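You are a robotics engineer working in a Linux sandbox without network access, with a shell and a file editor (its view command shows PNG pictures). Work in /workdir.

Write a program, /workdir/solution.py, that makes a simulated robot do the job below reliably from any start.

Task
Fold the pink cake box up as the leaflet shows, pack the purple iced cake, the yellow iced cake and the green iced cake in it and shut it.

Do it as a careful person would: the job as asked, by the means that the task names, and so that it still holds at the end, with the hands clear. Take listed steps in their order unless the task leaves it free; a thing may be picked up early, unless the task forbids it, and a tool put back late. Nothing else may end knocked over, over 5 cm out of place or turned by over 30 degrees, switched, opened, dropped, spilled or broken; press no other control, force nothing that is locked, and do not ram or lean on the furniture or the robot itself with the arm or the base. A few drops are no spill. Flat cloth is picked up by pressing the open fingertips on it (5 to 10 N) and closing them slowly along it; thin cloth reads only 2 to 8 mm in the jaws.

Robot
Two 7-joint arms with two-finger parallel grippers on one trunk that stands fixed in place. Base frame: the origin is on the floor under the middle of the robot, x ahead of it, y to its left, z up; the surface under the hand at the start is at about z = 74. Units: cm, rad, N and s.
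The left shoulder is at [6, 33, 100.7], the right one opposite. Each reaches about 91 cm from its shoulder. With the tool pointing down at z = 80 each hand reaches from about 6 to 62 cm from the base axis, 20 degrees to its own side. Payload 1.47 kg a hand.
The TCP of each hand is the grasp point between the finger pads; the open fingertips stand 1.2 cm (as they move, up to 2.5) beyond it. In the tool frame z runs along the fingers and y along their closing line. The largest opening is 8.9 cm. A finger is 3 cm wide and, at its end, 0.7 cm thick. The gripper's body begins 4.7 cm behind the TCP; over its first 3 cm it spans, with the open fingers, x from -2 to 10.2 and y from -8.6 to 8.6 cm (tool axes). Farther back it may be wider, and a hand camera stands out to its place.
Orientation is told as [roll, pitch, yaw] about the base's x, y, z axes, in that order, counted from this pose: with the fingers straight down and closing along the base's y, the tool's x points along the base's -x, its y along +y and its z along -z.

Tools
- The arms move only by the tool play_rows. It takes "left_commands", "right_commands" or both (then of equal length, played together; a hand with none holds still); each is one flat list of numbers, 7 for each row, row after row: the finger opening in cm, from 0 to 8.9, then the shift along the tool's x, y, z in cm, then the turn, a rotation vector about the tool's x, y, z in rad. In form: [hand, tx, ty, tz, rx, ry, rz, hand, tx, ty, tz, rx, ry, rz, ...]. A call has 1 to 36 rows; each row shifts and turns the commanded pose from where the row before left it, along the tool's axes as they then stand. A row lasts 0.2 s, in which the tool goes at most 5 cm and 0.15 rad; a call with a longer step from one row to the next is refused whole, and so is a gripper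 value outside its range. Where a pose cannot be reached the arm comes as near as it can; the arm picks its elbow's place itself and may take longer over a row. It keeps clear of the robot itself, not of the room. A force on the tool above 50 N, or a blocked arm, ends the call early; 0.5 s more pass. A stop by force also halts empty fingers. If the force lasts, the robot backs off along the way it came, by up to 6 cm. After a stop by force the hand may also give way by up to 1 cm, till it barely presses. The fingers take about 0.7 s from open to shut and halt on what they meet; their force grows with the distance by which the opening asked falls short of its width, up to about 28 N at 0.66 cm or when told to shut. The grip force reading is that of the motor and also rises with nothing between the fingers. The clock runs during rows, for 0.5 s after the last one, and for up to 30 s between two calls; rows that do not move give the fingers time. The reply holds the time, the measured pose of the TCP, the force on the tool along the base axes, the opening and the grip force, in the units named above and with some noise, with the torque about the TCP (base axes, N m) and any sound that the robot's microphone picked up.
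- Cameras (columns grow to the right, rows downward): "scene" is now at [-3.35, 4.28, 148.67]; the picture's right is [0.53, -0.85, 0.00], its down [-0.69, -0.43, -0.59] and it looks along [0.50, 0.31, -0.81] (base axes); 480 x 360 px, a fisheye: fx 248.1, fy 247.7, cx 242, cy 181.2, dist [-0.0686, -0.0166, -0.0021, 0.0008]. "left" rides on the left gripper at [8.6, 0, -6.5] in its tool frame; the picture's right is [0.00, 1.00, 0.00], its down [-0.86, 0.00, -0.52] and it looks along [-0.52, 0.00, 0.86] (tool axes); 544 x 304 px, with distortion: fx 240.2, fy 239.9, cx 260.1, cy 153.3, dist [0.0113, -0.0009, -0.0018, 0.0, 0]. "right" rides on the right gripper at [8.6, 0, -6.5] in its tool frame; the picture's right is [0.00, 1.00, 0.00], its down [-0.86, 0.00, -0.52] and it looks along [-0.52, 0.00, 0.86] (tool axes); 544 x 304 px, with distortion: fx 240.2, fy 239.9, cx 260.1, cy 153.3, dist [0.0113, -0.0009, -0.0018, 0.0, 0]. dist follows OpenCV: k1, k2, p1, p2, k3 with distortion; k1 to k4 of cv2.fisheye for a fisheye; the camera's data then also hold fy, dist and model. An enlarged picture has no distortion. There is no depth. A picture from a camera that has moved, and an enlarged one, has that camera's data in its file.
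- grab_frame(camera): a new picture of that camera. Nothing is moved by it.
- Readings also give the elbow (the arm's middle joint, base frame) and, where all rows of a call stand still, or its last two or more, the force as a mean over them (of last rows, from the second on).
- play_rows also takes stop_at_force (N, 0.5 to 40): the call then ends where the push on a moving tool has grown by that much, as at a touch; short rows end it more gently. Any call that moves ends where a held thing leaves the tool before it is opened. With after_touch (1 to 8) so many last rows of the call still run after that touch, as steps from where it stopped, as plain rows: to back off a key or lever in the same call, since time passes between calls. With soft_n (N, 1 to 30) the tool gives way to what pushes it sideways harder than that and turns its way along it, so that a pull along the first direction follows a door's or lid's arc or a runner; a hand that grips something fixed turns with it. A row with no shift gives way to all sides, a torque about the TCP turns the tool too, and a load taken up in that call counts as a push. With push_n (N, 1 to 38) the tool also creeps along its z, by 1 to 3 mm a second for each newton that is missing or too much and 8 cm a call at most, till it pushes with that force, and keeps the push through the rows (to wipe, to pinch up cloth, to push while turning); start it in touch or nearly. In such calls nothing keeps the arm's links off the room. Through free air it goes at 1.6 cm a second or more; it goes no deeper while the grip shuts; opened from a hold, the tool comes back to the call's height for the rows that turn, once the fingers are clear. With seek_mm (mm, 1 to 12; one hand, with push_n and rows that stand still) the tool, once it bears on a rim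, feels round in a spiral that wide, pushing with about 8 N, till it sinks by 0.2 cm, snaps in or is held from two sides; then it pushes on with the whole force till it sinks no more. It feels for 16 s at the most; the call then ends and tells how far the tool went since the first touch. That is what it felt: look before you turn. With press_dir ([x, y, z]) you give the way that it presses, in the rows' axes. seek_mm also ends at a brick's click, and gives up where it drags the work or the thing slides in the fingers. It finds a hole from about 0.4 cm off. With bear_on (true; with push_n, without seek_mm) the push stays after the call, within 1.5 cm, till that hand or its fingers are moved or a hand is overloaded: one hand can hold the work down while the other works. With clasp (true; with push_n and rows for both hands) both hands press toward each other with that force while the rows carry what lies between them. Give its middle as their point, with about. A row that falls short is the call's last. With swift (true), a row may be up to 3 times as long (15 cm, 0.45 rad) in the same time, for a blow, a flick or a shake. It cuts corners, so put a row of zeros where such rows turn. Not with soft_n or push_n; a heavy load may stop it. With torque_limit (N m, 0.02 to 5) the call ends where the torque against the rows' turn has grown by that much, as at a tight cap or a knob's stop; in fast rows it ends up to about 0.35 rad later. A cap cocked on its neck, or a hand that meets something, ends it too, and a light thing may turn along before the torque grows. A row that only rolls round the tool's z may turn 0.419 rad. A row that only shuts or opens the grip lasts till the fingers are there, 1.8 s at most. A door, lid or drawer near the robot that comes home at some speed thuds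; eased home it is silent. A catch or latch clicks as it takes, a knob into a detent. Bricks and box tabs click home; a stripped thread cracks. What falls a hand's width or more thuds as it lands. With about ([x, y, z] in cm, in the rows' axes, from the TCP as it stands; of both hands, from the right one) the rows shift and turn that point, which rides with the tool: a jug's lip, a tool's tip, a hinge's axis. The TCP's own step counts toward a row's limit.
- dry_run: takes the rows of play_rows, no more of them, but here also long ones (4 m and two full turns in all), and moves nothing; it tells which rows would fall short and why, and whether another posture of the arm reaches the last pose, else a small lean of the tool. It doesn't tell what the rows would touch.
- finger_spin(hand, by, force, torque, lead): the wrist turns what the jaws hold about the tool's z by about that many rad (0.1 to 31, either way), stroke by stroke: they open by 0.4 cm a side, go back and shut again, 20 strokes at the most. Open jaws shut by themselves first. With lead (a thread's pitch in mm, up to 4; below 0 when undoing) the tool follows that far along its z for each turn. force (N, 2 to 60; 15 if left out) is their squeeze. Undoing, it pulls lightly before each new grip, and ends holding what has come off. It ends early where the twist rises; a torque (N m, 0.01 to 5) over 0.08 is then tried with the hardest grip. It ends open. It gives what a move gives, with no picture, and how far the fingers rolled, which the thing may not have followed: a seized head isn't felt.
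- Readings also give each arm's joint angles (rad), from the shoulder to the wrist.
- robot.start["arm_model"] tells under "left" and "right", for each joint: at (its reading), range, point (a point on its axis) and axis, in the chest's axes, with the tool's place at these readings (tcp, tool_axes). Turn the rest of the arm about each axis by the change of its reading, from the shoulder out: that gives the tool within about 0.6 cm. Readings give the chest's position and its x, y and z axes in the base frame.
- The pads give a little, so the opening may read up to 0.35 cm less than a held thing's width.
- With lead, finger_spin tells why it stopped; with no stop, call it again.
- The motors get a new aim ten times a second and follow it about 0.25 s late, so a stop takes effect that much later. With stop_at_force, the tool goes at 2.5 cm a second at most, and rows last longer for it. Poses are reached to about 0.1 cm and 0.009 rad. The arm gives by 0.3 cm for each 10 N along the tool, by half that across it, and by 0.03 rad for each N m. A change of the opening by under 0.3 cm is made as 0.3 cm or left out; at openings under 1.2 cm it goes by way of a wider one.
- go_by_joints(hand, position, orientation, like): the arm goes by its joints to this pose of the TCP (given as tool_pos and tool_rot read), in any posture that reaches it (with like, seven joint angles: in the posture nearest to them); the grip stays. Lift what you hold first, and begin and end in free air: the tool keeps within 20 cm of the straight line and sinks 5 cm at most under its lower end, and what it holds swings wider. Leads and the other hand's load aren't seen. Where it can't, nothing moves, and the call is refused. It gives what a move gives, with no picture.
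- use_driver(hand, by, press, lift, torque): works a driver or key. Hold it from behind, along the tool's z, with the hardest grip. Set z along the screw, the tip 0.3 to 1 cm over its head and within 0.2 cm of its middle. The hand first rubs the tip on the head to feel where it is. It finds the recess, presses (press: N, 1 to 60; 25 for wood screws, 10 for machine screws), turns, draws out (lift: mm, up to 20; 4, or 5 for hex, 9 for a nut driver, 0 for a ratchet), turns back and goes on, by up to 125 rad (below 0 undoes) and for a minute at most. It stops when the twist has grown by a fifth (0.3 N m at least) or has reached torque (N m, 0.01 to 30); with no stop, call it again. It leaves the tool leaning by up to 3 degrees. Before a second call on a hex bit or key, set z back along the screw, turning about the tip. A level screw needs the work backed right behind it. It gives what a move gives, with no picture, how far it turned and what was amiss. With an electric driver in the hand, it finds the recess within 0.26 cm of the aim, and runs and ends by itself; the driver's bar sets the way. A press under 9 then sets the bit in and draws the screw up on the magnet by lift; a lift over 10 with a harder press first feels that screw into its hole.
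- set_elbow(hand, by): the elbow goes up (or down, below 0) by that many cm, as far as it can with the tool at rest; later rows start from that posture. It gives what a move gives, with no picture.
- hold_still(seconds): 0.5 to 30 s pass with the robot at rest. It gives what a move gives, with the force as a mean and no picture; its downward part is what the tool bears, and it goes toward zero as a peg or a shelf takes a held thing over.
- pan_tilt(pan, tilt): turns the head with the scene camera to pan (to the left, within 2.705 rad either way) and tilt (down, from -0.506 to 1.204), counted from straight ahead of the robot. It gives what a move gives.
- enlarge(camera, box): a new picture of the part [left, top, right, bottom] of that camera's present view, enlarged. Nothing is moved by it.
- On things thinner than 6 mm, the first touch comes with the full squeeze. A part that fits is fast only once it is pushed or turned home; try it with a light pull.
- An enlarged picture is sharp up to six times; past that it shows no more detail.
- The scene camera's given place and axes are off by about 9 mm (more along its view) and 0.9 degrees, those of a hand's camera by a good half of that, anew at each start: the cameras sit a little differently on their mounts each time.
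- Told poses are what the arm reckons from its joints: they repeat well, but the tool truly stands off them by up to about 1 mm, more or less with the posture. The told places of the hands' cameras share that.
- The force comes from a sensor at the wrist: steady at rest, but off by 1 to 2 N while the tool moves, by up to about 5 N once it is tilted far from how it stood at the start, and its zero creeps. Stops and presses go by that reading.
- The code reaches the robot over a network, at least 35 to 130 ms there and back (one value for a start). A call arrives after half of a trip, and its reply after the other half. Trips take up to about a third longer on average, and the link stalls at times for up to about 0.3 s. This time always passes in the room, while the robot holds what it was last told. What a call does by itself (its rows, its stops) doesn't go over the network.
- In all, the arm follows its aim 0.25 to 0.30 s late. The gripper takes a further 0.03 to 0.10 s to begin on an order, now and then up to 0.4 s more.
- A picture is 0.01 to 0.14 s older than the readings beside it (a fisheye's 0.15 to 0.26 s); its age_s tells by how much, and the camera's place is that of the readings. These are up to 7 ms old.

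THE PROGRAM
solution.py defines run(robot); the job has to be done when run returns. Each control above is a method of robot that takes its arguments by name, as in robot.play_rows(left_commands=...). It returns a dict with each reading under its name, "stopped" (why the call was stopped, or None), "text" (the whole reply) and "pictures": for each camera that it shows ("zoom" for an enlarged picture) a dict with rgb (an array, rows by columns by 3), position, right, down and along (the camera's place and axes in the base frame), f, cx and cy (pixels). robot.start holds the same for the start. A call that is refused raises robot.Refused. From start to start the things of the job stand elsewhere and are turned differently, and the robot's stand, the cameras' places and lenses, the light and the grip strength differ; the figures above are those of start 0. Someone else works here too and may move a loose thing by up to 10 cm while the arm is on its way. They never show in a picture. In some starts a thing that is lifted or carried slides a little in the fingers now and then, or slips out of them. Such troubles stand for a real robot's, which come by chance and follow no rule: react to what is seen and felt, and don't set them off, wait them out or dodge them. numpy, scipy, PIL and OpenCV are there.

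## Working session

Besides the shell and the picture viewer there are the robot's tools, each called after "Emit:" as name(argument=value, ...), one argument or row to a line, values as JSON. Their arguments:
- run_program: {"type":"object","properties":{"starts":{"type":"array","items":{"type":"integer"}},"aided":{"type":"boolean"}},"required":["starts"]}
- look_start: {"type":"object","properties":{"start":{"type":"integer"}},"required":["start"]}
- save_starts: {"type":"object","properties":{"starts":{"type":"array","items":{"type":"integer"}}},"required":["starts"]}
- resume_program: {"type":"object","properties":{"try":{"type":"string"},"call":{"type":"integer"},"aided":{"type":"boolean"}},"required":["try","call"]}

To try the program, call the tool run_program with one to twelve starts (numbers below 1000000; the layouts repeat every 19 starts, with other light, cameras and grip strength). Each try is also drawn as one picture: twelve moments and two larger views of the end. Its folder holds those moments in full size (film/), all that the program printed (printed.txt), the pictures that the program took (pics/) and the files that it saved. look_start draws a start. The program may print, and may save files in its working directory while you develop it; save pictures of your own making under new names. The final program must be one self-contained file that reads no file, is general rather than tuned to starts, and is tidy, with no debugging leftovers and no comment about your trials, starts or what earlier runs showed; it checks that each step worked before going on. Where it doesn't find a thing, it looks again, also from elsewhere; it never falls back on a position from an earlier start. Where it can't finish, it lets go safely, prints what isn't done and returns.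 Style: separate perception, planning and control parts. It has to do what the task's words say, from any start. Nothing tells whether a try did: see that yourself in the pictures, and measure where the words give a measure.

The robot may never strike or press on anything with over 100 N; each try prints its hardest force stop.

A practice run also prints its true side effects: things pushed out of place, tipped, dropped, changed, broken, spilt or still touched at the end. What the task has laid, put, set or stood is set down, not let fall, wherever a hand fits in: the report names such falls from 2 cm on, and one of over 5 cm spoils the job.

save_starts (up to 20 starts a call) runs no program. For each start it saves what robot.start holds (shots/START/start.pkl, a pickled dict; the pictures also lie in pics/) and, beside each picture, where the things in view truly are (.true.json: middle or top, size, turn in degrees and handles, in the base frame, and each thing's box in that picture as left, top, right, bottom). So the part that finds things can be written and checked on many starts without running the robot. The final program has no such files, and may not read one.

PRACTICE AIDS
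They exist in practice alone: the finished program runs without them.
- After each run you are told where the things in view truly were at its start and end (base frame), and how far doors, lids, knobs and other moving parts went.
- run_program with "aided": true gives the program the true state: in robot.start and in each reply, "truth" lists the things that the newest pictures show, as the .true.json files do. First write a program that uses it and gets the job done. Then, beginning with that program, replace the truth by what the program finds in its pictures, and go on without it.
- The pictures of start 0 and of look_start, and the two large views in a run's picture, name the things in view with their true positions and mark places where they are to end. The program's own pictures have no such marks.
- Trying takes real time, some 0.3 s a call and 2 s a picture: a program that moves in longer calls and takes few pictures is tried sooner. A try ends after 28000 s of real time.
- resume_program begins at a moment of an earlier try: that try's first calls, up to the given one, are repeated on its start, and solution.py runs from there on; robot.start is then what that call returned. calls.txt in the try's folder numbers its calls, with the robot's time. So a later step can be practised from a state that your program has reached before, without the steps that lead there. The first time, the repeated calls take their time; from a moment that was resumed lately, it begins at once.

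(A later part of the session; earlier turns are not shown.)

Emit:
run_program(
  starts=[1053,1054,1055,1056,1057,1058,1059,1060,1061,1062,1070,1089],
  aided=false,
)

```text
start 1053: the program ran to its end; ended at 1109 s after 688 calls; force stops 0; side effects: none; picture: runs/094_start1053/film.png
truly, at the start (base frame, cm): pink cake box middle [51.7, 14.4, 74.1], turned -103.0 degrees; purple iced cake middle [44.5, 38.2, 75.2], turned -76.0 degrees; pink cake box inside top [51.9, 14.3, 74.3], turned -103.0 degrees; yellow iced cake middle [59.1, 35.2, 75.2], turned -174.0 degrees; green iced cake middle [45.9, -7.0, 75.2], turned 127.0 degrees; pink cake box left front ear middle [45.3, 26.9, 74.1], turned to -0.0 degrees (shut 90.0, open 0.0); pink cake box inner wall middle [38.3, 17.4, 74.1], turned to -0.0 degrees (shut 90.0, open 0.0); pink cake box wall top middle [40.7, 16.9, 74.1], turned to -0.0 degrees (shut 90.0, open 0.0); pink cake box front wall middle [43.1, 16.3, 74.1], turned to -0.0 degrees (shut 90.0, open 0.0); pink cake box right front ear middle [40.5, 5.8, 74.1], turned to -0.0 degrees (shut 90.0, open 0.0); pink cake box right side middle [49.3, 3.8, 74.1], turned to 0.0 degrees (shut 90.0, open 0.0); pink cake box left side middle [54.1, 24.9, 74.1], turned to 0.0 degrees (shut 90.0, open 0.0); pink cake box right back ear middle [57.9, 1.9, 74.1], turned to 0.0 degrees (shut 90.0, open 0.0); pink cake box left back ear middle [62.6, 23.0, 74.2], turned to 0.0 degrees (shut 90.0, open 0.0); pink cake box back wall middle [60.3, 12.4, 74.1], turned to -0.0 degrees (shut 90.0, open 0.0); pink cake box right lid wing middle [66.5, 1.0, 74.2], turned to 0.0 degrees (shut 90.0, open 0.0)
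truly, at the end (base frame, cm): pink cake box middle [47.6, 2.7, 74.1], turned -2.0 degrees; purple iced cake middle [42.6, 3.5, 75.5], turned -92.0 degrees; pink cake box inside top [47.6, 2.9, 74.3], turned -2.0 degrees; yellow iced cake middle [47.5, 3.4, 75.5], turned -92.0 degrees; green iced cake middle [52.5, 3.2, 75.5], turned 88.0 degrees; napkin middle [58.0, -34.4, 75.9], its own corners [[56.6, -37.1, 74.0], [47.5, -32.7, 74.1], [56.8, -25.9, 74.6], [70.9, -41.5, 74.1]], 24% lying open; pink cake box wall top middle [47.4, -3.6, 78.5], turned to 81.4 degrees (shut 90.0, open 0.0); pink cake box front wall middle [47.4, -3.9, 76.3], turned to 89.4 degrees (shut 90.0, open 0.0); pink cake box left front ear middle [41.5, -3.4, 76.3], turned to 89.6 degrees (shut 90.0, open 0.0); pink cake box inner wall middle [47.4, -3.2, 76.4], turned to 97.6 degrees (shut 90.0, open 0.0); pink cake box lid flap middle [47.4, -2.8, 76.6], turned to 85.8 degrees (shut 90.0, open 0.0); pink cake box right front ear middle [53.3, -3.8, 76.3], turned to 89.6 degrees (shut 90.0, open 0.0); pink cake box back wall middle [47.8, 9.5, 76.3], turned to 87.1 degrees (shut 90.0, open 0.0); pink cake box left back ear middle [41.6, 9.3, 76.3], turned to 89.4 degrees (shut 90.0, open 0.0); pink cake box right back ear middle [54.0, 8.9, 76.3], turned to 89.4 degrees (shut 90.0, open 0.0); pink cake box lid middle [47.6, 3.5, 78.4], turned to 93.7 degrees (shut 90.0, open 0.0)
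truly, parts that move: pink cake box left front ear turns from 90 (shut) to 0 (open) degrees: -0 at the start, -71.3 to 149.8 on the way, 89.6 at the end; pink cake box inner wall turns from 90 (shut) to 0 (open) degrees: -0 at the start, -0 to 109.2 on the way, 97.6 at the end; pink cake box wall top turns from 90 (shut) to 0 (open) degrees: -0 at the start, -0.1 to 99.2 on the way, 81.4 at the end; pink cake box front wall turns from 90 (shut) to 0 (open) degrees: -0 at the start, -0.1 to 90.8 on the way, 89.4 at the end; pink cake box right front ear turns from 90 (shut) to 0 (open) degrees: -0 at the start, -69.3 to 146.4 on the way, 89.6 at the end; pink cake box right side turns from 90 (shut) to 0 (open) degrees: 0 at the start, 0 to 157.8 on the way, 90.6 at the end; pink cake box left side turns from 90 (shut) to 0 (open) degrees: 0 at the start, 0 to 158.4 on the way, 90.3 at the end; pink cake box right back ear turns from 90 (shut) to 0 (open) degrees: 0 at the start, -69.3 to 144.2 on the way, 89.4 at the end
The box is folded, packed and shut.

start 1054: the program ran to its end; ended at 1198 s after 748 calls; force stops 0; side effects: none; picture: runs/094_start1054/film.png
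truly, at the start (base frame, cm): pink cake box middle [46.5, 19.9, 74.1], turned -72.0 degrees; purple iced cake middle [53.7, 43.2, 75.2], turned -58.0 degrees; pink cake box inside top [46.7, 20.0, 74.3], turned -72.0 degrees; yellow iced cake middle [29.3, 34.1, 75.2], turned 91.0 degrees; green iced cake middle [35.3, -13.0, 75.2], turned -87.0 degrees; pink cake box left front ear middle [34.6, 27.5, 74.1], turned to -0.0 degrees (shut 90.0, open 0.0); pink cake box left side middle [43.2, 30.2, 74.1], turned to 0.0 degrees (shut 90.0, open 0.0); pink cake box right front ear middle [41.1, 6.9, 74.1], turned to -0.0 degrees (shut 90.0, open 0.0); pink cake box inner wall middle [33.4, 15.7, 74.1], turned to 0.0 degrees (shut 90.0, open 0.0); pink cake box wall top middle [35.7, 16.5, 74.1], turned to -0.0 degrees (shut 90.0, open 0.0); pink cake box front wall middle [38.1, 17.2, 74.1], turned to -0.0 degrees (shut 90.0, open 0.0); pink cake box right side middle [49.8, 9.6, 74.1], turned to 0.0 degrees (shut 90.0, open 0.0); pink cake box left back ear middle [51.6, 32.8, 74.1], turned to 0.0 degrees (shut 90.0, open 0.0); pink cake box right back ear middle [58.1, 12.3, 74.1], turned to 0.0 degrees (shut 90.0, open 0.0); pink cake box back wall middle [54.9, 22.6, 74.1], turned to -0.0 degrees (shut 90.0, open 0.0); pink cake box left lid wing middle [60.1, 34.5, 74.1], turned to 0.0 degrees (shut 90.0, open 0.0)
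truly, at the end (base frame, cm): pink cake box middle [47.0, 2.9, 74.1], turned -3.0 degrees; purple iced cake middle [42.2, 3.7, 75.5], turned -93.0 degrees; pink cake box inside top [47.0, 3.0, 74.3], turned -3.0 degrees; yellow iced cake middle [47.1, 3.6, 75.5], turned 87.0 degrees; green iced cake middle [52.0, 3.4, 75.5], turned -92.0 degrees; napkin middle [53.0, -34.4, 75.9], its own corners [[51.6, -37.1, 74.0], [42.5, -32.7, 74.1], [51.8, -25.9, 74.6], [65.9, -41.5, 74.1]], 24% lying open; pink cake box wall top middle [46.7, -3.5, 78.5], turned to 81.2 degrees (shut 90.0, open 0.0); pink cake box front wall middle [46.7, -3.8, 76.3], turned to 89.4 degrees (shut 90.0, open 0.0); pink cake box inner wall middle [46.7, -3.1, 76.4], turned to 97.8 degrees (shut 90.0, open 0.0); pink cake box lid flap middle [46.7, -2.6, 76.7], turned to 86.3 degrees (shut 90.0, open 0.0); pink cake box right front ear middle [52.6, -3.7, 76.3], turned to 89.6 degrees (shut 90.0, open 0.0); pink cake box back wall middle [47.3, 9.6, 76.3], turned to 87.1 degrees (shut 90.0, open 0.0); pink cake box left back ear middle [41.1, 9.5, 76.3], turned to 89.4 degrees (shut 90.0, open 0.0); pink cake box right back ear middle [53.5, 8.9, 76.3], turned to 89.3 degrees (shut 90.0, open 0.0); pink cake box lid middle [47.0, 3.6, 78.4], turned to 93.2 degrees (shut 90.0, open 0.0); pink cake box left lid wing middle [38.9, 3.7, 76.8], turned to 92.7 degrees (shut 90.0, open 0.0)
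truly, parts that move: pink cake box left front ear turns from 90 (shut) to 0 (open) degrees: -0 at the start, -70.3 to 149.2 on the way, 89.6 at the end; pink cake box left side turns from 90 (shut) to 0 (open) degrees: 0 at the start, 0 to 158 on the way, 90.7 at the end; pink cake box right front ear turns from 90 (shut) to 0 (open) degrees: -0 at the start, -72.5 to 149.9 on the way, 89.6 at the end; pink cake box inner wall turns from 90 (shut) to 0 (open) degrees: 0 at the start, 0 to 109.2 on the way, 97.8 at the end; pink cake box wall top turns from 90 (shut) to 0 (open) degrees: -0 at the start, -0.2 to 99.1 on the way, 81.2 at the end; pink cake box front wall turns from 90 (shut) to 0 (open) degrees: -0 at the start, -0 to 91 on the way, 89.4 at the end; pink cake box right side turns from 90 (shut) to 0 (open) degrees: 0 at the start, -0.1 to 158.7 on the way, 90.1 at the end; pink cake box left back ear turns from 90 (shut) to 0 (open) degrees: 0 at the start, -70.2 to 144.2 on the way, 89.4 at the end
Could not fold the flap: the edge slipped off the pad
The box is folded, packed and shut.

start 1055: the program ran to its end; ended at 1126 s after 689 calls; force stops 0; side effects: none; picture: runs/094_start1055/film.png
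truly, at the start (base frame, cm): pink cake box middle [51.0, 17.8, 74.1], turned 81.0 degrees; purple iced cake middle [45.1, 37.3, 75.2], turned 34.0 degrees; pink cake box inside top [50.8, 17.8, 74.3], turned 81.0 degrees; yellow iced cake middle [57.9, 41.5, 75.2], turned -154.0 degrees; green iced cake middle [51.7, -2.2, 75.2], turned -20.0 degrees; pink cake box right lid wing middle [35.4, 30.2, 74.1], turned to 0.0 degrees (shut 90.0, open 0.0); pink cake box lid flap middle [26.3, 21.7, 74.1], turned to -0.0 degrees (shut 90.0, open 0.0); pink cake box right back ear middle [44.0, 29.8, 74.1], turned to 0.0 degrees (shut 90.0, open 0.0); pink cake box lid middle [34.1, 20.5, 74.1], turned to -0.0 degrees (shut 90.0, open 0.0); pink cake box back wall middle [42.3, 19.2, 74.1], turned to -0.0 degrees (shut 90.0, open 0.0); pink cake box left back ear middle [40.7, 8.5, 74.1], turned to 0.0 degrees (shut 90.0, open 0.0); pink cake box left lid wing middle [32.3, 10.8, 74.1], turned to 0.0 degrees (shut 90.0, open 0.0); pink cake box left side middle [49.3, 7.1, 74.1], turned to 0.0 degrees (shut 90.0, open 0.0); pink cake box right side middle [52.7, 28.5, 74.1], turned to 0.0 degrees (shut 90.0, open 0.0); pink cake box left front ear middle [58.3, 5.7, 74.1], turned to -0.0 degrees (shut 90.0, open 0.0); pink cake box front wall middle [59.7, 16.4, 74.1], turned to -0.0 degrees (shut 90.0, open 0.0)
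truly, at the end (base frame, cm): pink cake box middle [48.6, 2.3, 74.1], turned 2.0 degrees; purple iced cake middle [43.5, 2.6, 75.5], turned 92.0 degrees; pink cake box inside top [48.6, 2.4, 74.3], turned 2.0 degrees; yellow iced cake middle [48.4, 2.7, 75.5], turned -87.0 degrees; napkin middle [58.0, -34.4, 75.9], its own corners [[56.6, -37.1, 74.0], [47.5, -32.7, 74.1], [56.8, -25.9, 74.6], [70.9, -41.5, 74.1]], 24% lying open; pink cake box wall top middle [48.8, -4.1, 78.5], turned to 81.2 degrees (shut 90.0, open 0.0); pink cake box front wall middle [48.9, -4.4, 76.3], turned to 89.4 degrees (shut 90.0, open 0.0); pink cake box inner wall middle [48.8, -3.7, 76.4], turned to 97.7 degrees (shut 90.0, open 0.0); pink cake box lid flap middle [48.8, -3.3, 76.4], turned to 85.2 degrees (shut 90.0, open 0.0); pink cake box back wall middle [48.3, 9.0, 76.3], turned to 87.2 degrees (shut 90.0, open 0.0); pink cake box left back ear middle [42.2, 8.4, 76.2], turned to 89.4 degrees (shut 90.0, open 0.0); pink cake box right back ear middle [54.5, 8.9, 76.2], turned to 89.4 degrees (shut 90.0, open 0.0); pink cake box lid middle [48.6, 3.0, 78.3], turned to 94.4 degrees (shut 90.0, open 0.0); pink cake box left side middle [40.0, 1.9, 76.3], turned to 91.4 degrees (shut 90.0, open 0.0); pink cake box left lid wing middle [40.4, 2.4, 76.7], turned to 92.3 degrees (shut 90.0, open 0.0); pink cake box right side middle [57.2, 2.6, 76.3], turned to 91.2 degrees (shut 90.0, open 0.0)
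truly, parts that move: pink cake box right lid wing turns from 90 (shut) to 0 (open) degrees: 0 at the start, 0 to 159.8 on the way, 94.9 at the end; pink cake box lid flap turns from 90 (shut) to 0 (open) degrees: -0 at the start, -0 to 124.2 on the way, 85.2 at the end; pink cake box right back ear turns from 90 (shut) to 0 (open) degrees: 0 at the start, -70.1 to 145.6 on the way, 89.4 at the end; pink cake box lid turns from 90 (shut) to 0 (open) degrees: -0 at the start, -0.2 to 94.4 on the way, 94.4 at the end; pink cake box back wall turns from 90 (shut) to 0 (open) degrees: -0 at the start, -0.2 to 90.6 on the way, 87.2 at the end; pink cake box left back ear turns from 90 (shut) to 0 (open) degrees: 0 at the start, -72.8 to 146 on the way, 89.4 at the end; pink cake box left lid wing turns from 90 (shut) to 0 (open) degrees: 0 at the start, 0 to 155.3 on the way, 92.3 at the end; pink cake box left side turns from 90 (shut) to 0 (open) degrees: 0 at the start, -0.1 to 158.9 on the way, 91.4 at the end
The box is folded, packed and shut.

start 1056: the program ran to its end; ended at 1113 s after 687 calls; force stops 0; side effects: none; picture: runs/094_start1056/film.png
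truly, at the start (base frame, cm): pink cake box middle [50.9, 24.0, 74.1], turned -99.0 degrees; purple iced cake middle [38.5, 48.1, 75.2], turned -17.0 degrees; pink cake box inside top [51.1, 24.0, 74.3], turned -99.0 degrees; yellow iced cake middle [61.6, 47.1, 75.2], turned 119.0 degrees; green iced cake middle [41.3, 7.2, 75.2], turned 170.0 degrees; pink cake box right side middle [49.3, 13.4, 74.1], turned to 0.0 degrees (shut 90.0, open 0.0); pink cake box right back ear middle [57.9, 12.0, 74.1], turned to 0.0 degrees (shut 90.0, open 0.0); pink cake box right front ear middle [40.3, 14.8, 74.1], turned to -0.0 degrees (shut 90.0, open 0.0); pink cake box right lid wing middle [66.6, 11.7, 74.1], turned to 0.0 degrees (shut 90.0, open 0.0); pink cake box back wall middle [59.6, 22.7, 74.1], turned to -0.0 degrees (shut 90.0, open 0.0); pink cake box front wall middle [42.2, 25.4, 74.1], turned to -0.0 degrees (shut 90.0, open 0.0); pink cake box wall top middle [39.7, 25.8, 74.1], turned to -0.0 degrees (shut 90.0, open 0.0); pink cake box inner wall middle [37.3, 26.2, 74.1], turned to 0.0 degrees (shut 90.0, open 0.0); pink cake box lid middle [67.8, 21.4, 74.1], turned to -0.0 degrees (shut 90.0, open 0.0); pink cake box left front ear middle [43.6, 36.1, 74.1], turned to -0.0 degrees (shut 90.0, open 0.0); napkin middle [58.1, -24.4, 75.9], its own corners [[56.6, -27.1, 74.0], [47.6, -22.7, 74.1], [56.8, -15.9, 74.6], [70.9, -31.4, 74.1]], 24% lying open
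truly, at the end (base frame, cm): pink cake box middle [47.5, 12.0, 74.1], turned 0.0 degrees; purple iced cake middle [42.5, 12.5, 75.5], turned -91.0 degrees; pink cake box inside top [47.5, 12.1, 74.3], turned 0.0 degrees; yellow iced cake middle [47.4, 12.4, 75.5], turned 91.0 degrees; green iced cake middle [52.4, 12.5, 75.5], turned 89.0 degrees; napkin middle [58.1, -24.4, 75.9], its own corners [[56.6, -27.1, 74.0], [47.6, -22.7, 74.1], [56.8, -15.9, 74.6], [70.9, -31.4, 74.1]], 24% lying open; pink cake box wall top middle [47.4, 5.6, 78.5], turned to 80.5 degrees (shut 90.0, open 0.0); pink cake box front wall middle [47.4, 5.3, 76.3], turned to 89.4 degrees (shut 90.0, open 0.0); pink cake box left front ear middle [41.5, 5.7, 76.3], turned to 89.6 degrees (shut 90.0, open 0.0); pink cake box inner wall middle [47.4, 6.0, 76.4], turned to 98.4 degrees (shut 90.0, open 0.0); pink cake box lid flap middle [47.4, 6.5, 76.7], turned to 86.2 degrees (shut 90.0, open 0.0); pink cake box right front ear middle [53.3, 5.6, 76.3], turned to 89.6 degrees (shut 90.0, open 0.0); pink cake box back wall middle [47.5, 18.7, 76.3], turned to 87.1 degrees (shut 90.0, open 0.0); pink cake box left back ear middle [41.3, 18.4, 76.3], turned to 89.4 degrees (shut 90.0, open 0.0); pink cake box right back ear middle [53.7, 18.3, 76.3], turned to 89.4 degrees (shut 90.0, open 0.0); pink cake box lid middle [47.5, 12.7, 78.4], turned to 93.3 degrees (shut 90.0, open 0.0)
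truly, parts that move: pink cake box right side turns from 90 (shut) to 0 (open) degrees: 0 at the start, -0.1 to 158.1 on the way, 90.5 at the end; pink cake box right back ear turns from 90 (shut) to 0 (open) degrees: 0 at the start, -70.4 to 143.6 on the way, 89.4 at the end; pink cake box right front ear turns from 90 (shut) to 0 (open) degrees: -0 at the start, -70.5 to 149.1 on the way, 89.6 at the end; pink cake box right lid wing turns from 90 (shut) to 0 (open) degrees: 0 at the start, 0 to 158.4 on the way, 94 at the end; pink cake box back wall turns from 90 (shut) to 0 (open) degrees: -0 at the start, -0.2 to 90.6 on the way, 87.1 at the end; pink cake box front wall turns from 90 (shut) to 0 (open) degrees: -0 at the start, -0 to 90.7 on the way, 89.4 at the end; pink cake box wall top turns from 90 (shut) to 0 (open) degrees: -0 at the start, -0.1 to 98.6 on the way, 80.5 at the end; pink cake box inner wall turns from 90 (shut) to 0 (open) degrees: 0 at the start, 0 to 108.7 on the way, 98.4 at the end
The box is folded, packed and shut.

start 1057: the program ran to its end; ended at 1298 s after 806 calls; force stops 0; side effects: none; picture: runs/094_start1057/film.png
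truly, at the start (base frame, cm): pink cake box middle [42.9, 19.6, 74.1], turned -128.0 degrees; purple iced cake middle [32.0, 46.2, 75.2], turned 37.0 degrees; pink cake box inside top [43.0, 19.4, 74.3], turned -128.0 degrees; yellow iced cake middle [50.1, 37.5, 75.2], turned -14.0 degrees; green iced cake middle [33.0, -1.6, 75.2], turned 155.0 degrees; pink cake box left front ear middle [42.5, 33.6, 74.1], turned to -0.0 degrees (shut 90.0, open 0.0); pink cake box inner wall middle [32.1, 28.1, 74.1], turned to 0.0 degrees (shut 90.0, open 0.0); pink cake box wall top middle [34.0, 26.6, 74.1], turned to -0.0 degrees (shut 90.0, open 0.0); pink cake box front wall middle [35.9, 25.0, 74.1], turned to -0.0 degrees (shut 90.0, open 0.0); pink cake box right lid wing middle [50.4, 1.1, 74.1], turned to 0.0 degrees (shut 90.0, open 0.0); pink cake box right back ear middle [43.0, 5.7, 74.1], turned to 0.0 degrees (shut 90.0, open 0.0); pink cake box left side middle [49.6, 28.0, 74.1], turned to 0.0 degrees (shut 90.0, open 0.0); pink cake box lid middle [56.3, 8.9, 74.1], turned to -0.0 degrees (shut 90.0, open 0.0); pink cake box back wall middle [49.8, 14.1, 74.1], turned to -0.0 degrees (shut 90.0, open 0.0); pink cake box right side middle [36.1, 11.1, 74.1], turned to 0.0 degrees (shut 90.0, open 0.0); pink cake box lid flap middle [62.4, 4.0, 74.1], turned to 0.0 degrees (shut 90.0, open 0.0)
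truly, at the end (base frame, cm): pink cake box middle [41.8, 8.2, 74.1], turned -3.0 degrees; purple iced cake middle [36.8, 9.1, 75.5], turned 87.0 degrees; pink cake box inside top [41.8, 8.4, 74.3], turned -3.0 degrees; yellow iced cake middle [41.8, 8.9, 75.5], turned -92.0 degrees; green iced cake middle [46.7, 8.6, 75.5], turned 86.0 degrees; napkin middle [48.0, -29.4, 75.9], its own corners [[46.6, -32.1, 74.0], [37.5, -27.7, 74.1], [46.8, -20.9, 74.6], [60.9, -36.5, 74.1]], 24% lying open; pink cake box wall top middle [41.4, 1.9, 78.5], turned to 81.9 degrees (shut 90.0, open 0.0); pink cake box front wall middle [41.4, 1.5, 76.3], turned to 89.4 degrees (shut 90.0, open 0.0); pink cake box inner wall middle [41.4, 2.2, 76.4], turned to 97.1 degrees (shut 90.0, open 0.0); pink cake box left front ear middle [35.5, 2.2, 76.3], turned to 89.5 degrees (shut 90.0, open 0.0); pink cake box lid flap middle [41.4, 2.7, 76.5], turned to 85.4 degrees (shut 90.0, open 0.0); pink cake box right front ear middle [47.3, 1.5, 76.3], turned to 89.6 degrees (shut 90.0, open 0.0); pink cake box back wall middle [42.2, 15.0, 76.3], turned to 87.1 degrees (shut 90.0, open 0.0); pink cake box left back ear middle [36.0, 14.9, 76.3], turned to 89.3 degrees (shut 90.0, open 0.0); pink cake box right back ear middle [48.3, 14.2, 76.3], turned to 89.4 degrees (shut 90.0, open 0.0); pink cake box lid middle [41.8, 8.9, 78.3], turned to 94.1 degrees (shut 90.0, open 0.0)
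truly, parts that move: pink cake box left front ear turns from 90 (shut) to 0 (open) degrees: -0 at the start, -71.2 to 150 on the way, 89.5 at the end; pink cake box inner wall turns from 90 (shut) to 0 (open) degrees: 0 at the start, 0 to 108.9 on the way, 97.1 at the end; pink cake box wall top turns from 90 (shut) to 0 (open) degrees: -0 at the start, -0.2 to 99.2 on the way, 81.9 at the end; pink cake box front wall turns from 90 (shut) to 0 (open) degrees: -0 at the start, -0 to 90.9 on the way, 89.4 at the end; pink cake box right lid wing turns from 90 (shut) to 0 (open) degrees: 0 at the start, 0 to 158.2 on the way, 94 at the end; pink cake box right back ear turns from 90 (shut) to 0 (open) degrees: 0 at the start, -70.4 to 143.9 on the way, 89.4 at the end; pink cake box left side turns from 90 (shut) to 0 (open) degrees: 0 at the start, 0 to 158.3 on the way, 90 at the end; pink cake box lid turns from 90 (shut) to 0 (open) degrees: -0 at the start, -0.2 to 94.1 on the way, 94.1 at the end
Could not fold the flap: the edge slipped off the pad
Could not pack the yellow cake: stopped (left hand): the held thing left the tool; the commanded pose is now the measured one
The box is folded, packed and shut.

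start 1058: the program ran to its end; ended at 1043 s after 663 calls; force stops 0; side effects: none; picture: runs/094_start1058/film.png
truly, at the start (base frame, cm): pink cake box middle [41.3, 20.3, 74.1], turned -64.0 degrees; purple iced cake middle [33.2, 47.2, 75.2], turned -1.0 degrees; pink cake box inside top [41.5, 20.3, 74.3], turned -64.0 degrees; yellow iced cake middle [45.8, 44.2, 75.2], turned -77.0 degrees; green iced cake middle [39.3, -2.4, 75.2], turned 12.0 degrees; pink cake box right side middle [46.1, 10.6, 74.1], turned to 0.0 degrees (shut 90.0, open 0.0); pink cake box right front ear middle [38.0, 6.6, 74.1], turned to -0.0 degrees (shut 90.0, open 0.0); pink cake box right back ear middle [54.0, 14.5, 74.1], turned to 0.0 degrees (shut 90.0, open 0.0); pink cake box front wall middle [33.4, 16.3, 74.1], turned to -0.0 degrees (shut 90.0, open 0.0); pink cake box wall top middle [31.2, 15.2, 74.1], turned to -0.0 degrees (shut 90.0, open 0.0); pink cake box back wall middle [49.2, 24.2, 74.1], turned to -0.0 degrees (shut 90.0, open 0.0); pink cake box inner wall middle [29.0, 14.2, 74.1], turned to 0.0 degrees (shut 90.0, open 0.0); pink cake box right lid wing middle [61.2, 19.2, 74.1], turned to 0.0 degrees (shut 90.0, open 0.0); pink cake box lid middle [56.7, 27.9, 74.1], turned to -0.0 degrees (shut 90.0, open 0.0); pink cake box left side middle [36.5, 30.0, 74.1], turned to 0.0 degrees (shut 90.0, open 0.0); pink cake box left back ear middle [44.4, 33.8, 74.1], turned to 0.0 degrees (shut 90.0, open 0.0)
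truly, at the end (base frame, cm): pink cake box middle [43.7, 7.8, 74.1], turned -3.0 degrees; purple iced cake middle [38.8, 8.8, 75.5], turned 88.0 degrees; pink cake box inside top [43.7, 8.0, 74.3], turned -3.0 degrees; yellow iced cake middle [43.6, 8.5, 75.5], turned -91.0 degrees; green iced cake middle [48.6, 8.3, 75.5], turned 86.0 degrees; napkin middle [53.0, -29.4, 75.9], its own corners [[51.6, -32.1, 74.0], [42.5, -27.7, 74.1], [51.8, -20.9, 74.6], [65.9, -36.5, 74.1]], 24% lying open; pink cake box wall top middle [43.3, 1.5, 78.5], turned to 80.9 degrees (shut 90.0, open 0.0); pink cake box front wall middle [43.3, 1.1, 76.3], turned to 89.4 degrees (shut 90.0, open 0.0); pink cake box inner wall middle [43.4, 1.9, 76.4], turned to 98.0 degrees (shut 90.0, open 0.0); pink cake box left front ear middle [37.4, 1.8, 76.3], turned to 89.6 degrees (shut 90.0, open 0.0); pink cake box lid flap middle [43.4, 2.3, 76.5], turned to 85.4 degrees (shut 90.0, open 0.0); pink cake box right front ear middle [49.2, 1.1, 76.3], turned to 89.6 degrees (shut 90.0, open 0.0); pink cake box back wall middle [44.1, 14.6, 76.3], turned to 87.1 degrees (shut 90.0, open 0.0); pink cake box left back ear middle [37.9, 14.5, 76.3], turned to 89.4 degrees (shut 90.0, open 0.0); pink cake box right back ear middle [50.2, 13.8, 76.3], turned to 89.4 degrees (shut 90.0, open 0.0); pink cake box lid middle [43.7, 8.5, 78.3], turned to 94.1 degrees (shut 90.0, open 0.0)
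truly, parts that move: pink cake box right side turns from 90 (shut) to 0 (open) degrees: 0 at the start, 0 to 158.2 on the way, 90.7 at the end; pink cake box right front ear turns from 90 (shut) to 0 (open) degrees: -0 at the start, -70.6 to 148.4 on the way, 89.6 at the end; pink cake box right back ear turns from 90 (shut) to 0 (open) degrees: 0 at the start, -70.5 to 143.9 on the way, 89.4 at the end; pink cake box front wall turns from 90 (shut) to 0 (open) degrees: -0 at the start, -0 to 91.1 on the way, 89.4 at the end; pink cake box wall top turns from 90 (shut) to 0 (open) degrees: -0 at the start, -0.1 to 99 on the way, 80.9 at the end; pink cake box back wall turns from 90 (shut) to 0 (open) degrees: -0 at the start, -0.2 to 90.6 on the way, 87.1 at the end; pink cake box inner wall turns from 90 (shut) to 0 (open) degrees: 0 at the start, 0 to 108.7 on the way, 98 at the end; pink cake box right lid wing turns from 90 (shut) to 0 (open) degrees: 0 at the start, 0 to 158.7 on the way, 94.1 at the end
The box is folded, packed and shut.

start 1059: the program ran to its end; ended at 1133 s after 696 calls; force stops 0; side effects: none; picture: runs/094_start1059/film.png
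truly, at the start (base frame, cm): pink cake box middle [37.5, 25.9, 74.1], turned -86.0 degrees; purple iced cake middle [40.3, 52.4, 75.2], turned 107.0 degrees; pink cake box inside top [37.7, 26.0, 74.3], turned -86.0 degrees; yellow iced cake middle [51.7, 46.0, 75.2], turned 41.0 degrees; green iced cake middle [36.5, 5.6, 75.2], turned 130.0 degrees; pink cake box left side middle [36.7, 36.7, 74.1], turned to 0.0 degrees (shut 90.0, open 0.0); pink cake box left front ear middle [27.7, 36.0, 74.1], turned to -0.0 degrees (shut 90.0, open 0.0); pink cake box right back ear middle [47.1, 15.9, 74.1], turned to 0.0 degrees (shut 90.0, open 0.0); pink cake box right side middle [38.4, 15.2, 74.1], turned to 0.0 degrees (shut 90.0, open 0.0); pink cake box left back ear middle [45.4, 37.4, 74.1], turned to 0.0 degrees (shut 90.0, open 0.0); pink cake box right lid wing middle [55.6, 17.5, 74.1], turned to 0.0 degrees (shut 90.0, open 0.0); pink cake box front wall middle [28.7, 25.3, 74.1], turned to -0.0 degrees (shut 90.0, open 0.0); pink cake box wall top middle [26.3, 25.1, 74.1], turned to -0.0 degrees (shut 90.0, open 0.0); pink cake box right front ear middle [29.4, 14.5, 74.1], turned to -0.0 degrees (shut 90.0, open 0.0); pink cake box inner wall middle [23.8, 24.9, 74.1], turned to -0.0 degrees (shut 90.0, open 0.0); pink cake box back wall middle [46.3, 26.6, 74.1], turned to -0.0 degrees (shut 90.0, open 0.0)
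truly, at the end (base frame, cm): pink cake box middle [47.1, 12.0, 74.1], turned -3.0 degrees; purple iced cake middle [42.0, 12.8, 75.5], turned 88.0 degrees; pink cake box inside top [47.1, 12.2, 74.3], turned -3.0 degrees; yellow iced cake middle [47.2, 12.6, 75.5], turned 87.0 degrees; green iced cake middle [52.2, 12.4, 75.5], turned 87.0 degrees; napkin middle [53.0, -24.4, 75.9], its own corners [[51.6, -27.1, 74.0], [42.5, -22.7, 74.1], [51.8, -15.9, 74.6], [65.9, -31.5, 74.1]], 24% lying open; pink cake box wall top middle [46.8, 5.7, 78.5], turned to 80.9 degrees (shut 90.0, open 0.0); pink cake box front wall middle [46.8, 5.4, 76.3], turned to 89.4 degrees (shut 90.0, open 0.0); pink cake box inner wall middle [46.9, 6.1, 76.4], turned to 98.1 degrees (shut 90.0, open 0.0); pink cake box left front ear middle [40.9, 6.0, 76.3], turned to 89.6 degrees (shut 90.0, open 0.0); pink cake box lid flap middle [46.9, 6.5, 76.6], turned to 86.1 degrees (shut 90.0, open 0.0); pink cake box right front ear middle [52.8, 5.4, 76.3], turned to 89.6 degrees (shut 90.0, open 0.0); pink cake box back wall middle [47.5, 18.8, 76.3], turned to 87.1 degrees (shut 90.0, open 0.0); pink cake box left back ear middle [41.2, 18.7, 76.3], turned to 89.4 degrees (shut 90.0, open 0.0); pink cake box right back ear middle [53.6, 18.1, 76.3], turned to 89.4 degrees (shut 90.0, open 0.0); pink cake box lid middle [47.2, 12.8, 78.4], turned to 93.4 degrees (shut 90.0, open 0.0)
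truly, parts that move: pink cake box left side turns from 90 (shut) to 0 (open) degrees: 0 at the start, 0 to 158.3 on the way, 90.3 at the end; pink cake box left front ear turns from 90 (shut) to 0 (open) degrees: -0 at the start, -71.2 to 150.6 on the way, 89.6 at the end; pink cake box right back ear turns from 90 (shut) to 0 (open) degrees: 0 at the start, -69.6 to 143 on the way, 89.4 at the end; pink cake box right side turns from 90 (shut) to 0 (open) degrees: 0 at the start, -0.1 to 157.9 on the way, 90.3 at the end; pink cake box left back ear turns from 90 (shut) to 0 (open) degrees: 0 at the start, -71.2 to 142.4 on the way, 89.4 at the end; pink cake box right lid wing turns from 90 (shut) to 0 (open) degrees: 0 at the start, 0 to 159.3 on the way, 94.6 at the end; pink cake box front wall turns from 90 (shut) to 0 (open) degrees: -0 at the start, -0 to 90.8 on the way, 89.4 at the end; pink cake box wall top turns from 90 (shut) to 0 (open) degrees: -0 at the start, -0.1 to 99.1 on the way, 80.9 at the end
The box is folded, packed and shut.

start 1060: the program ran to its end; ended at 1188 s after 742 calls; force stops 0; side effects: none; picture: runs/094_start1060/film.png
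truly, at the start (base frame, cm): pink cake box middle [55.6, 18.4, 74.1], turned -79.0 degrees; purple iced cake middle [52.5, 40.1, 75.2], turned -140.0 degrees; pink cake box inside top [55.8, 18.5, 74.3], turned -79.0 degrees; yellow iced cake middle [43.6, 43.1, 75.2], turned 116.0 degrees; green iced cake middle [69.0, -6.3, 75.2], turned -78.0 degrees; pink cake box right front ear middle [48.9, 6.1, 74.1], turned to -0.0 degrees (shut 90.0, open 0.0); pink cake box right side middle [57.7, 7.8, 74.1], turned to 0.0 degrees (shut 90.0, open 0.0); pink cake box inner wall middle [42.1, 15.7, 74.1], turned to 0.0 degrees (shut 90.0, open 0.0); pink cake box wall top middle [44.5, 16.2, 74.1], turned to -0.0 degrees (shut 90.0, open 0.0); pink cake box front wall middle [46.9, 16.7, 74.1], turned to -0.0 degrees (shut 90.0, open 0.0); pink cake box left front ear middle [44.6, 27.2, 74.1], turned to -0.0 degrees (shut 90.0, open 0.0); pink cake box right back ear middle [66.3, 9.6, 74.1], turned to 0.0 degrees (shut 90.0, open 0.0); pink cake box left side middle [53.5, 29.0, 74.1], turned to 0.0 degrees (shut 90.0, open 0.0); pink cake box back wall middle [64.3, 20.2, 74.1], turned to -0.0 degrees (shut 90.0, open 0.0); pink cake box right lid wing middle [74.6, 12.2, 74.1], turned to 0.0 degrees (shut 90.0, open 0.0); pink cake box left back ear middle [62.1, 30.7, 74.1], turned to 0.0 degrees (shut 90.0, open 0.0)
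truly, at the end (base frame, cm): pink cake box middle [49.9, 3.2, 74.1], turned -3.0 degrees; purple iced cake middle [44.9, 3.9, 75.5], turned -93.0 degrees; pink cake box inside top [50.0, 3.4, 74.3], turned -3.0 degrees; yellow iced cake middle [49.9, 3.6, 75.5], turned 90.0 degrees; pink cake box wall top middle [49.6, -3.2, 78.5], turned to 81.0 degrees (shut 90.0, open 0.0); napkin middle [63.0, -34.4, 75.9], its own corners [[61.6, -37.1, 74.0], [52.5, -32.7, 74.1], [61.8, -25.9, 74.6], [75.9, -41.5, 74.1]], 24% lying open; pink cake box front wall middle [49.6, -3.5, 76.3], turned to 89.4 degrees (shut 90.0, open 0.0); pink cake box inner wall middle [49.6, -2.8, 76.4], turned to 98.0 degrees (shut 90.0, open 0.0); pink cake box lid flap middle [49.7, -2.3, 76.6], turned to 85.9 degrees (shut 90.0, open 0.0); pink cake box right front ear middle [55.5, -3.4, 76.3], turned to 89.6 degrees (shut 90.0, open 0.0); pink cake box left back ear middle [44.1, 9.8, 76.2], turned to 89.4 degrees (shut 90.0, open 0.0); pink cake box back wall middle [50.3, 9.9, 76.3], turned to 87.1 degrees (shut 90.0, open 0.0); pink cake box right back ear middle [56.4, 9.2, 76.3], turned to 89.4 degrees (shut 90.0, open 0.0); pink cake box lid middle [50.0, 3.9, 78.4], turned to 93.6 degrees (shut 90.0, open 0.0); pink cake box left side middle [41.3, 3.6, 76.3], turned to 91.0 degrees (shut 90.0, open 0.0); pink cake box left lid wing middle [41.8, 4.1, 76.8], turned to 91.8 degrees (shut 90.0, open 0.0)
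truly, parts that move: pink cake box right front ear turns from 90 (shut) to 0 (open) degrees: -0 at the start, -70.6 to 148.3 on the way, 89.6 at the end; pink cake box right side turns from 90 (shut) to 0 (open) degrees: 0 at the start, 0 to 158.2 on the way, 90.7 at the end; pink cake box inner wall turns from 90 (shut) to 0 (open) degrees: 0 at the start, 0 to 109.4 on the way, 98 at the end; pink cake box wall top turns from 90 (shut) to 0 (open) degrees: -0 at the start, -0.1 to 98.9 on the way, 81 at the end; pink cake box front wall turns from 90 (shut) to 0 (open) degrees: -0 at the start, -0 to 90.9 on the way, 89.4 at the end; pink cake box left front ear turns from 90 (shut) to 0 (open) degrees: -0 at the start, -72.5 to 150.3 on the way, 89.6 at the end; pink cake box right back ear turns from 90 (shut) to 0 (open) degrees: 0 at the start, -70.6 to 144.8 on the way, 89.4 at the end; pink cake box left side turns from 90 (shut) to 0 (open) degrees: 0 at the start, 0 to 158.7 on the way, 91 at the end
Could not fold the far side: the edge slipped off the pad
The box is folded, packed and shut.

start 1061: the program ran to its end; ended at 1102 s after 706 calls; force stops 0; side effects: none; picture: runs/094_start1061/film.png
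truly, at the start (base frame, cm): pink cake box middle [40.8, 30.7, 74.1], turned -111.0 degrees; purple iced cake middle [30.6, 54.7, 75.2], turned 54.0 degrees; pink cake box inside top [41.0, 30.7, 74.3], turned -111.0 degrees; yellow iced cake middle [53.1, 48.9, 75.2], turned 127.0 degrees; green iced cake middle [38.4, 11.5, 75.2], turned 13.0 degrees; pink cake box right lid wing middle [53.5, 15.3, 74.1], turned to 0.0 degrees (shut 90.0, open 0.0); pink cake box right back ear middle [45.1, 17.5, 74.1], turned to 0.0 degrees (shut 90.0, open 0.0); pink cake box right side middle [36.9, 20.6, 74.1], turned to 0.0 degrees (shut 90.0, open 0.0); napkin middle [53.0, -19.4, 75.9], its own corners [[51.6, -22.1, 74.0], [42.5, -17.7, 74.1], [51.8, -10.9, 74.6], [65.9, -26.5, 74.1]], 24% lying open; pink cake box lid middle [56.8, 24.5, 74.1], turned to -0.0 degrees (shut 90.0, open 0.0); pink cake box back wall middle [49.0, 27.5, 74.1], turned to -0.0 degrees (shut 90.0, open 0.0); pink cake box left front ear middle [36.3, 44.0, 74.1], turned to -0.0 degrees (shut 90.0, open 0.0); pink cake box lid flap middle [64.1, 21.7, 74.1], turned to 0.0 degrees (shut 90.0, open 0.0); pink cake box right front ear middle [28.5, 23.9, 74.1], turned to -0.0 degrees (shut 90.0, open 0.0); pink cake box left side middle [44.7, 40.8, 74.1], turned to 0.0 degrees (shut 90.0, open 0.0); pink cake box front wall middle [32.6, 33.9, 74.1], turned to -0.0 degrees (shut 90.0, open 0.0)
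truly, at the end (base frame, cm): pink cake box middle [44.4, 17.2, 74.1], turned -1.0 degrees; purple iced cake middle [39.5, 17.8, 75.5], turned 89.0 degrees; pink cake box inside top [44.4, 17.4, 74.3], turned -1.0 degrees; yellow iced cake middle [44.3, 17.7, 75.5], turned 91.0 degrees; green iced cake middle [49.2, 17.8, 75.5], turned 89.0 degrees; napkin middle [53.0, -19.4, 75.9], its own corners [[51.6, -22.1, 74.0], [42.5, -17.7, 74.1], [51.8, -10.9, 74.6], [65.9, -26.5, 74.1]], 24% lying open; pink cake box wall top middle [44.3, 10.9, 78.5], turned to 81.2 degrees (shut 90.0, open 0.0); pink cake box front wall middle [44.3, 10.5, 76.3], turned to 89.4 degrees (shut 90.0, open 0.0); pink cake box left front ear middle [38.3, 11.0, 76.3], turned to 89.6 degrees (shut 90.0, open 0.0); pink cake box inner wall middle [44.3, 11.2, 76.4], turned to 97.8 degrees (shut 90.0, open 0.0); pink cake box lid flap middle [44.3, 11.7, 76.9], turned to 87.1 degrees (shut 90.0, open 0.0); pink cake box right front ear middle [50.2, 10.8, 76.3], turned to 89.6 degrees (shut 90.0, open 0.0); pink cake box back wall middle [44.5, 24.0, 76.3], turned to 87.0 degrees (shut 90.0, open 0.0); pink cake box left back ear middle [38.3, 23.7, 76.3], turned to 89.3 degrees (shut 90.0, open 0.0); pink cake box right back ear middle [50.7, 23.4, 76.3], turned to 89.4 degrees (shut 90.0, open 0.0); pink cake box lid middle [44.4, 17.9, 78.5], turned to 92.3 degrees (shut 90.0, open 0.0)
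truly, parts that move: pink cake box right lid wing turns from 90 (shut) to 0 (open) degrees: 0 at the start, 0 to 157.3 on the way, 93.4 at the end; pink cake box right back ear turns from 90 (shut) to 0 (open) degrees: 0 at the start, -70.8 to 143.8 on the way, 89.4 at the end; pink cake box right side turns from 90 (shut) to 0 (open) degrees: 0 at the start, -0.1 to 158.2 on the way, 90.7 at the end; pink cake box lid turns from 90 (shut) to 0 (open) degrees: -0 at the start, -0.2 to 92.3 on the way, 92.3 at the end; pink cake box back wall turns from 90 (shut) to 0 (open) degrees: -0 at the start, -0.3 to 90.6 on the way, 87 at the end; pink cake box left front ear turns from 90 (shut) to 0 (open) degrees: -0 at the start, -72.2 to 150.1 on the way, 89.6 at the end; pink cake box lid flap turns from 90 (shut) to 0 (open) degrees: 0 at the start, 0 to 122.5 on the way, 87.1 at the end; pink cake box right front ear turns from 90 (shut) to 0 (open) degrees: -0 at the start, -70.8 to 147.8 on the way, 89.6 at the end
The box is folded, packed and shut.

start 1062: the program ran to its end; ended at 1072 s after 667 calls; force stops 0; side effects: none; picture: runs/094_start1062/film.png
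truly, at the start (base frame, cm): pink cake box middle [44.8, 14.5, 74.1], turned -73.0 degrees; purple iced cake middle [43.5, 38.5, 75.2], turned -122.0 degrees; pink cake box inside top [45.0, 14.5, 74.3], turned -73.0 degrees; yellow iced cake middle [35.3, 37.5, 75.2], turned -172.0 degrees; green iced cake middle [54.4, -7.2, 75.2], turned -18.0 degrees; pink cake box left back ear middle [50.0, 27.4, 74.1], turned to 0.0 degrees (shut 90.0, open 0.0); pink cake box right side middle [48.0, 4.1, 74.1], turned to 0.0 degrees (shut 90.0, open 0.0); pink cake box right front ear middle [39.4, 1.5, 74.1], turned to -0.0 degrees (shut 90.0, open 0.0); pink cake box left side middle [41.7, 24.8, 74.1], turned to 0.0 degrees (shut 90.0, open 0.0); pink cake box left lid wing middle [58.6, 29.0, 74.1], turned to 0.0 degrees (shut 90.0, open 0.0); pink cake box right back ear middle [56.4, 6.8, 74.1], turned to 0.0 degrees (shut 90.0, open 0.0); pink cake box front wall middle [36.4, 11.9, 74.1], turned to -0.0 degrees (shut 90.0, open 0.0); pink cake box wall top middle [34.0, 11.2, 74.1], turned to -0.0 degrees (shut 90.0, open 0.0); pink cake box left front ear middle [33.0, 22.1, 74.1], turned to -0.0 degrees (shut 90.0, open 0.0); pink cake box inner wall middle [31.7, 10.4, 74.1], turned to 0.0 degrees (shut 90.0, open 0.0); pink cake box back wall middle [53.3, 17.1, 74.1], turned to -0.0 degrees (shut 90.0, open 0.0)
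truly, at the end (base frame, cm): pink cake box middle [46.3, 2.8, 74.1], turned -1.0 degrees; purple iced cake middle [41.5, 3.3, 75.5], turned -92.0 degrees; pink cake box inside top [46.3, 3.0, 74.3], turned -1.0 degrees; yellow iced cake middle [46.5, 3.3, 75.5], turned -91.0 degrees; napkin middle [53.0, -34.4, 75.9], its own corners [[51.6, -37.1, 74.0], [42.5, -32.7, 74.1], [51.8, -25.9, 74.6], [65.9, -41.5, 74.1]], 24% lying open; pink cake box wall top middle [46.2, -3.6, 78.5], turned to 81.9 degrees (shut 90.0, open 0.0); pink cake box front wall middle [46.2, -3.9, 76.3], turned to 89.4 degrees (shut 90.0, open 0.0); pink cake box inner wall middle [46.2, -3.2, 76.4], turned to 97.1 degrees (shut 90.0, open 0.0); pink cake box lid flap middle [46.2, -2.7, 76.7], turned to 86.2 degrees (shut 90.0, open 0.0); pink cake box right front ear middle [52.1, -3.7, 76.3], turned to 89.6 degrees (shut 90.0, open 0.0); pink cake box back wall middle [46.4, 9.6, 76.3], turned to 87.1 degrees (shut 90.0, open 0.0); pink cake box left back ear middle [40.2, 9.2, 76.2], turned to 89.4 degrees (shut 90.0, open 0.0); pink cake box right back ear middle [52.6, 9.0, 76.2], turned to 89.4 degrees (shut 90.0, open 0.0); pink cake box lid middle [46.3, 3.5, 78.4], turned to 93.3 degrees (shut 90.0, open 0.0); pink cake box left side middle [37.7, 2.9, 76.3], turned to 91.3 degrees (shut 90.0, open 0.0); pink cake box left lid wing middle [38.2, 3.4, 76.8], turned to 92.4 degrees (shut 90.0, open 0.0)
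truly, parts that move: pink cake box left back ear turns from 90 (shut) to 0 (open) degrees: 0 at the start, -71.7 to 145.5 on the way, 89.4 at the end; pink cake box right side turns from 90 (shut) to 0 (open) degrees: 0 at the start, 0 to 158.3 on the way, 91 at the end; pink cake box right front ear turns from 90 (shut) to 0 (open) degrees: -0 at the start, -71 to 148.3 on the way, 89.6 at the end; pink cake box left side turns from 90 (shut) to 0 (open) degrees: 0 at the start, 0 to 158.5 on the way, 91.3 at the end; pink cake box left lid wing turns from 90 (shut) to 0 (open) degrees: 0 at the start, 0 to 155.5 on the way, 92.4 at the end; pink cake box right back ear turns from 90 (shut) to 0 (open) degrees: 0 at the start, -71 to 144.6 on the way, 89.4 at the end; pink cake box front wall turns from 90 (shut) to 0 (open) degrees: -0 at the start, -0 to 90.7 on the way, 89.4 at the end; pink cake box wall top turns from 90 (shut) to 0 (open) degrees: -0 at the start, -0.1 to 98.9 on the way, 81.9 at the end
The box is folded, packed and shut.

start 1070: the program ran to its end; ended at 1279 s after 776 calls; force stops 0; side effects: none; picture: runs/094_start1070/film.png
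truly, at the start (base frame, cm): pink cake box middle [56.5, 9.8, 74.1], turned -159.0 degrees; purple iced cake middle [36.2, 39.6, 75.2], turned 34.0 degrees; pink cake box inside top [56.6, 9.6, 74.3], turned -159.0 degrees; yellow iced cake middle [68.3, 29.7, 75.2], turned 112.0 degrees; green iced cake middle [42.4, -6.6, 75.2], turned -169.0 degrees; pink cake box right back ear middle [49.7, -2.3, 74.1], turned to 0.0 degrees (shut 90.0, open 0.0); pink cake box right lid wing middle [53.8, -10.0, 74.1], turned to 0.0 degrees (shut 90.0, open 0.0); pink cake box right side middle [46.5, 5.8, 74.1], turned to 0.0 degrees (shut 90.0, open 0.0); pink cake box back wall middle [59.7, 1.5, 74.1], turned to -0.0 degrees (shut 90.0, open 0.0); pink cake box lid middle [62.8, -6.2, 74.1], turned to -0.0 degrees (shut 90.0, open 0.0); pink cake box right front ear middle [43.2, 14.2, 74.1], turned to -0.0 degrees (shut 90.0, open 0.0); pink cake box lid flap middle [65.6, -13.5, 74.1], turned to 0.0 degrees (shut 90.0, open 0.0); pink cake box front wall middle [53.3, 18.0, 74.1], turned to -0.0 degrees (shut 90.0, open 0.0); pink cake box wall top middle [52.4, 20.3, 74.1], turned to -0.0 degrees (shut 90.0, open 0.0); pink cake box left back ear middle [69.8, 5.5, 74.1], turned to 0.0 degrees (shut 90.0, open 0.0); pink cake box left lid wing middle [72.0, -2.9, 74.1], turned to 0.0 degrees (shut 90.0, open 0.0)
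truly, at the end (base frame, cm): pink cake box middle [47.7, 2.7, 74.1], turned -4.0 degrees; purple iced cake middle [42.9, 3.8, 75.5], turned 87.0 degrees; pink cake box inside top [47.7, 2.8, 74.3], turned -4.0 degrees; yellow iced cake middle [47.8, 3.4, 75.5], turned 89.0 degrees; green iced cake middle [52.8, 3.1, 75.5], turned -100.0 degrees; napkin middle [58.1, -34.4, 75.9], its own corners [[56.6, -37.1, 74.0], [47.6, -32.7, 74.1], [56.8, -25.9, 74.6], [70.9, -41.4, 74.1]], 24% lying open; pink cake box wall top middle [47.3, -3.7, 78.5], turned to 80.8 degrees (shut 90.0, open 0.0); pink cake box front wall middle [47.2, -4.0, 76.3], turned to 89.4 degrees (shut 90.0, open 0.0); pink cake box inner wall middle [47.3, -3.3, 76.4], turned to 98.1 degrees (shut 90.0, open 0.0); pink cake box left front ear middle [41.3, -3.3, 76.3], turned to 89.5 degrees (shut 90.0, open 0.0); pink cake box lid flap middle [47.3, -2.8, 76.4], turned to 85.3 degrees (shut 90.0, open 0.0); pink cake box right front ear middle [53.2, -4.0, 76.3], turned to 89.6 degrees (shut 90.0, open 0.0); pink cake box back wall middle [48.1, 9.4, 76.3], turned to 87.1 degrees (shut 90.0, open 0.0); pink cake box left back ear middle [41.9, 9.4, 76.3], turned to 89.3 degrees (shut 90.0, open 0.0); pink cake box right back ear middle [54.3, 8.6, 76.3], turned to 89.4 degrees (shut 90.0, open 0.0); pink cake box lid middle [47.7, 3.4, 78.3], turned to 94.2 degrees (shut 90.0, open 0.0)
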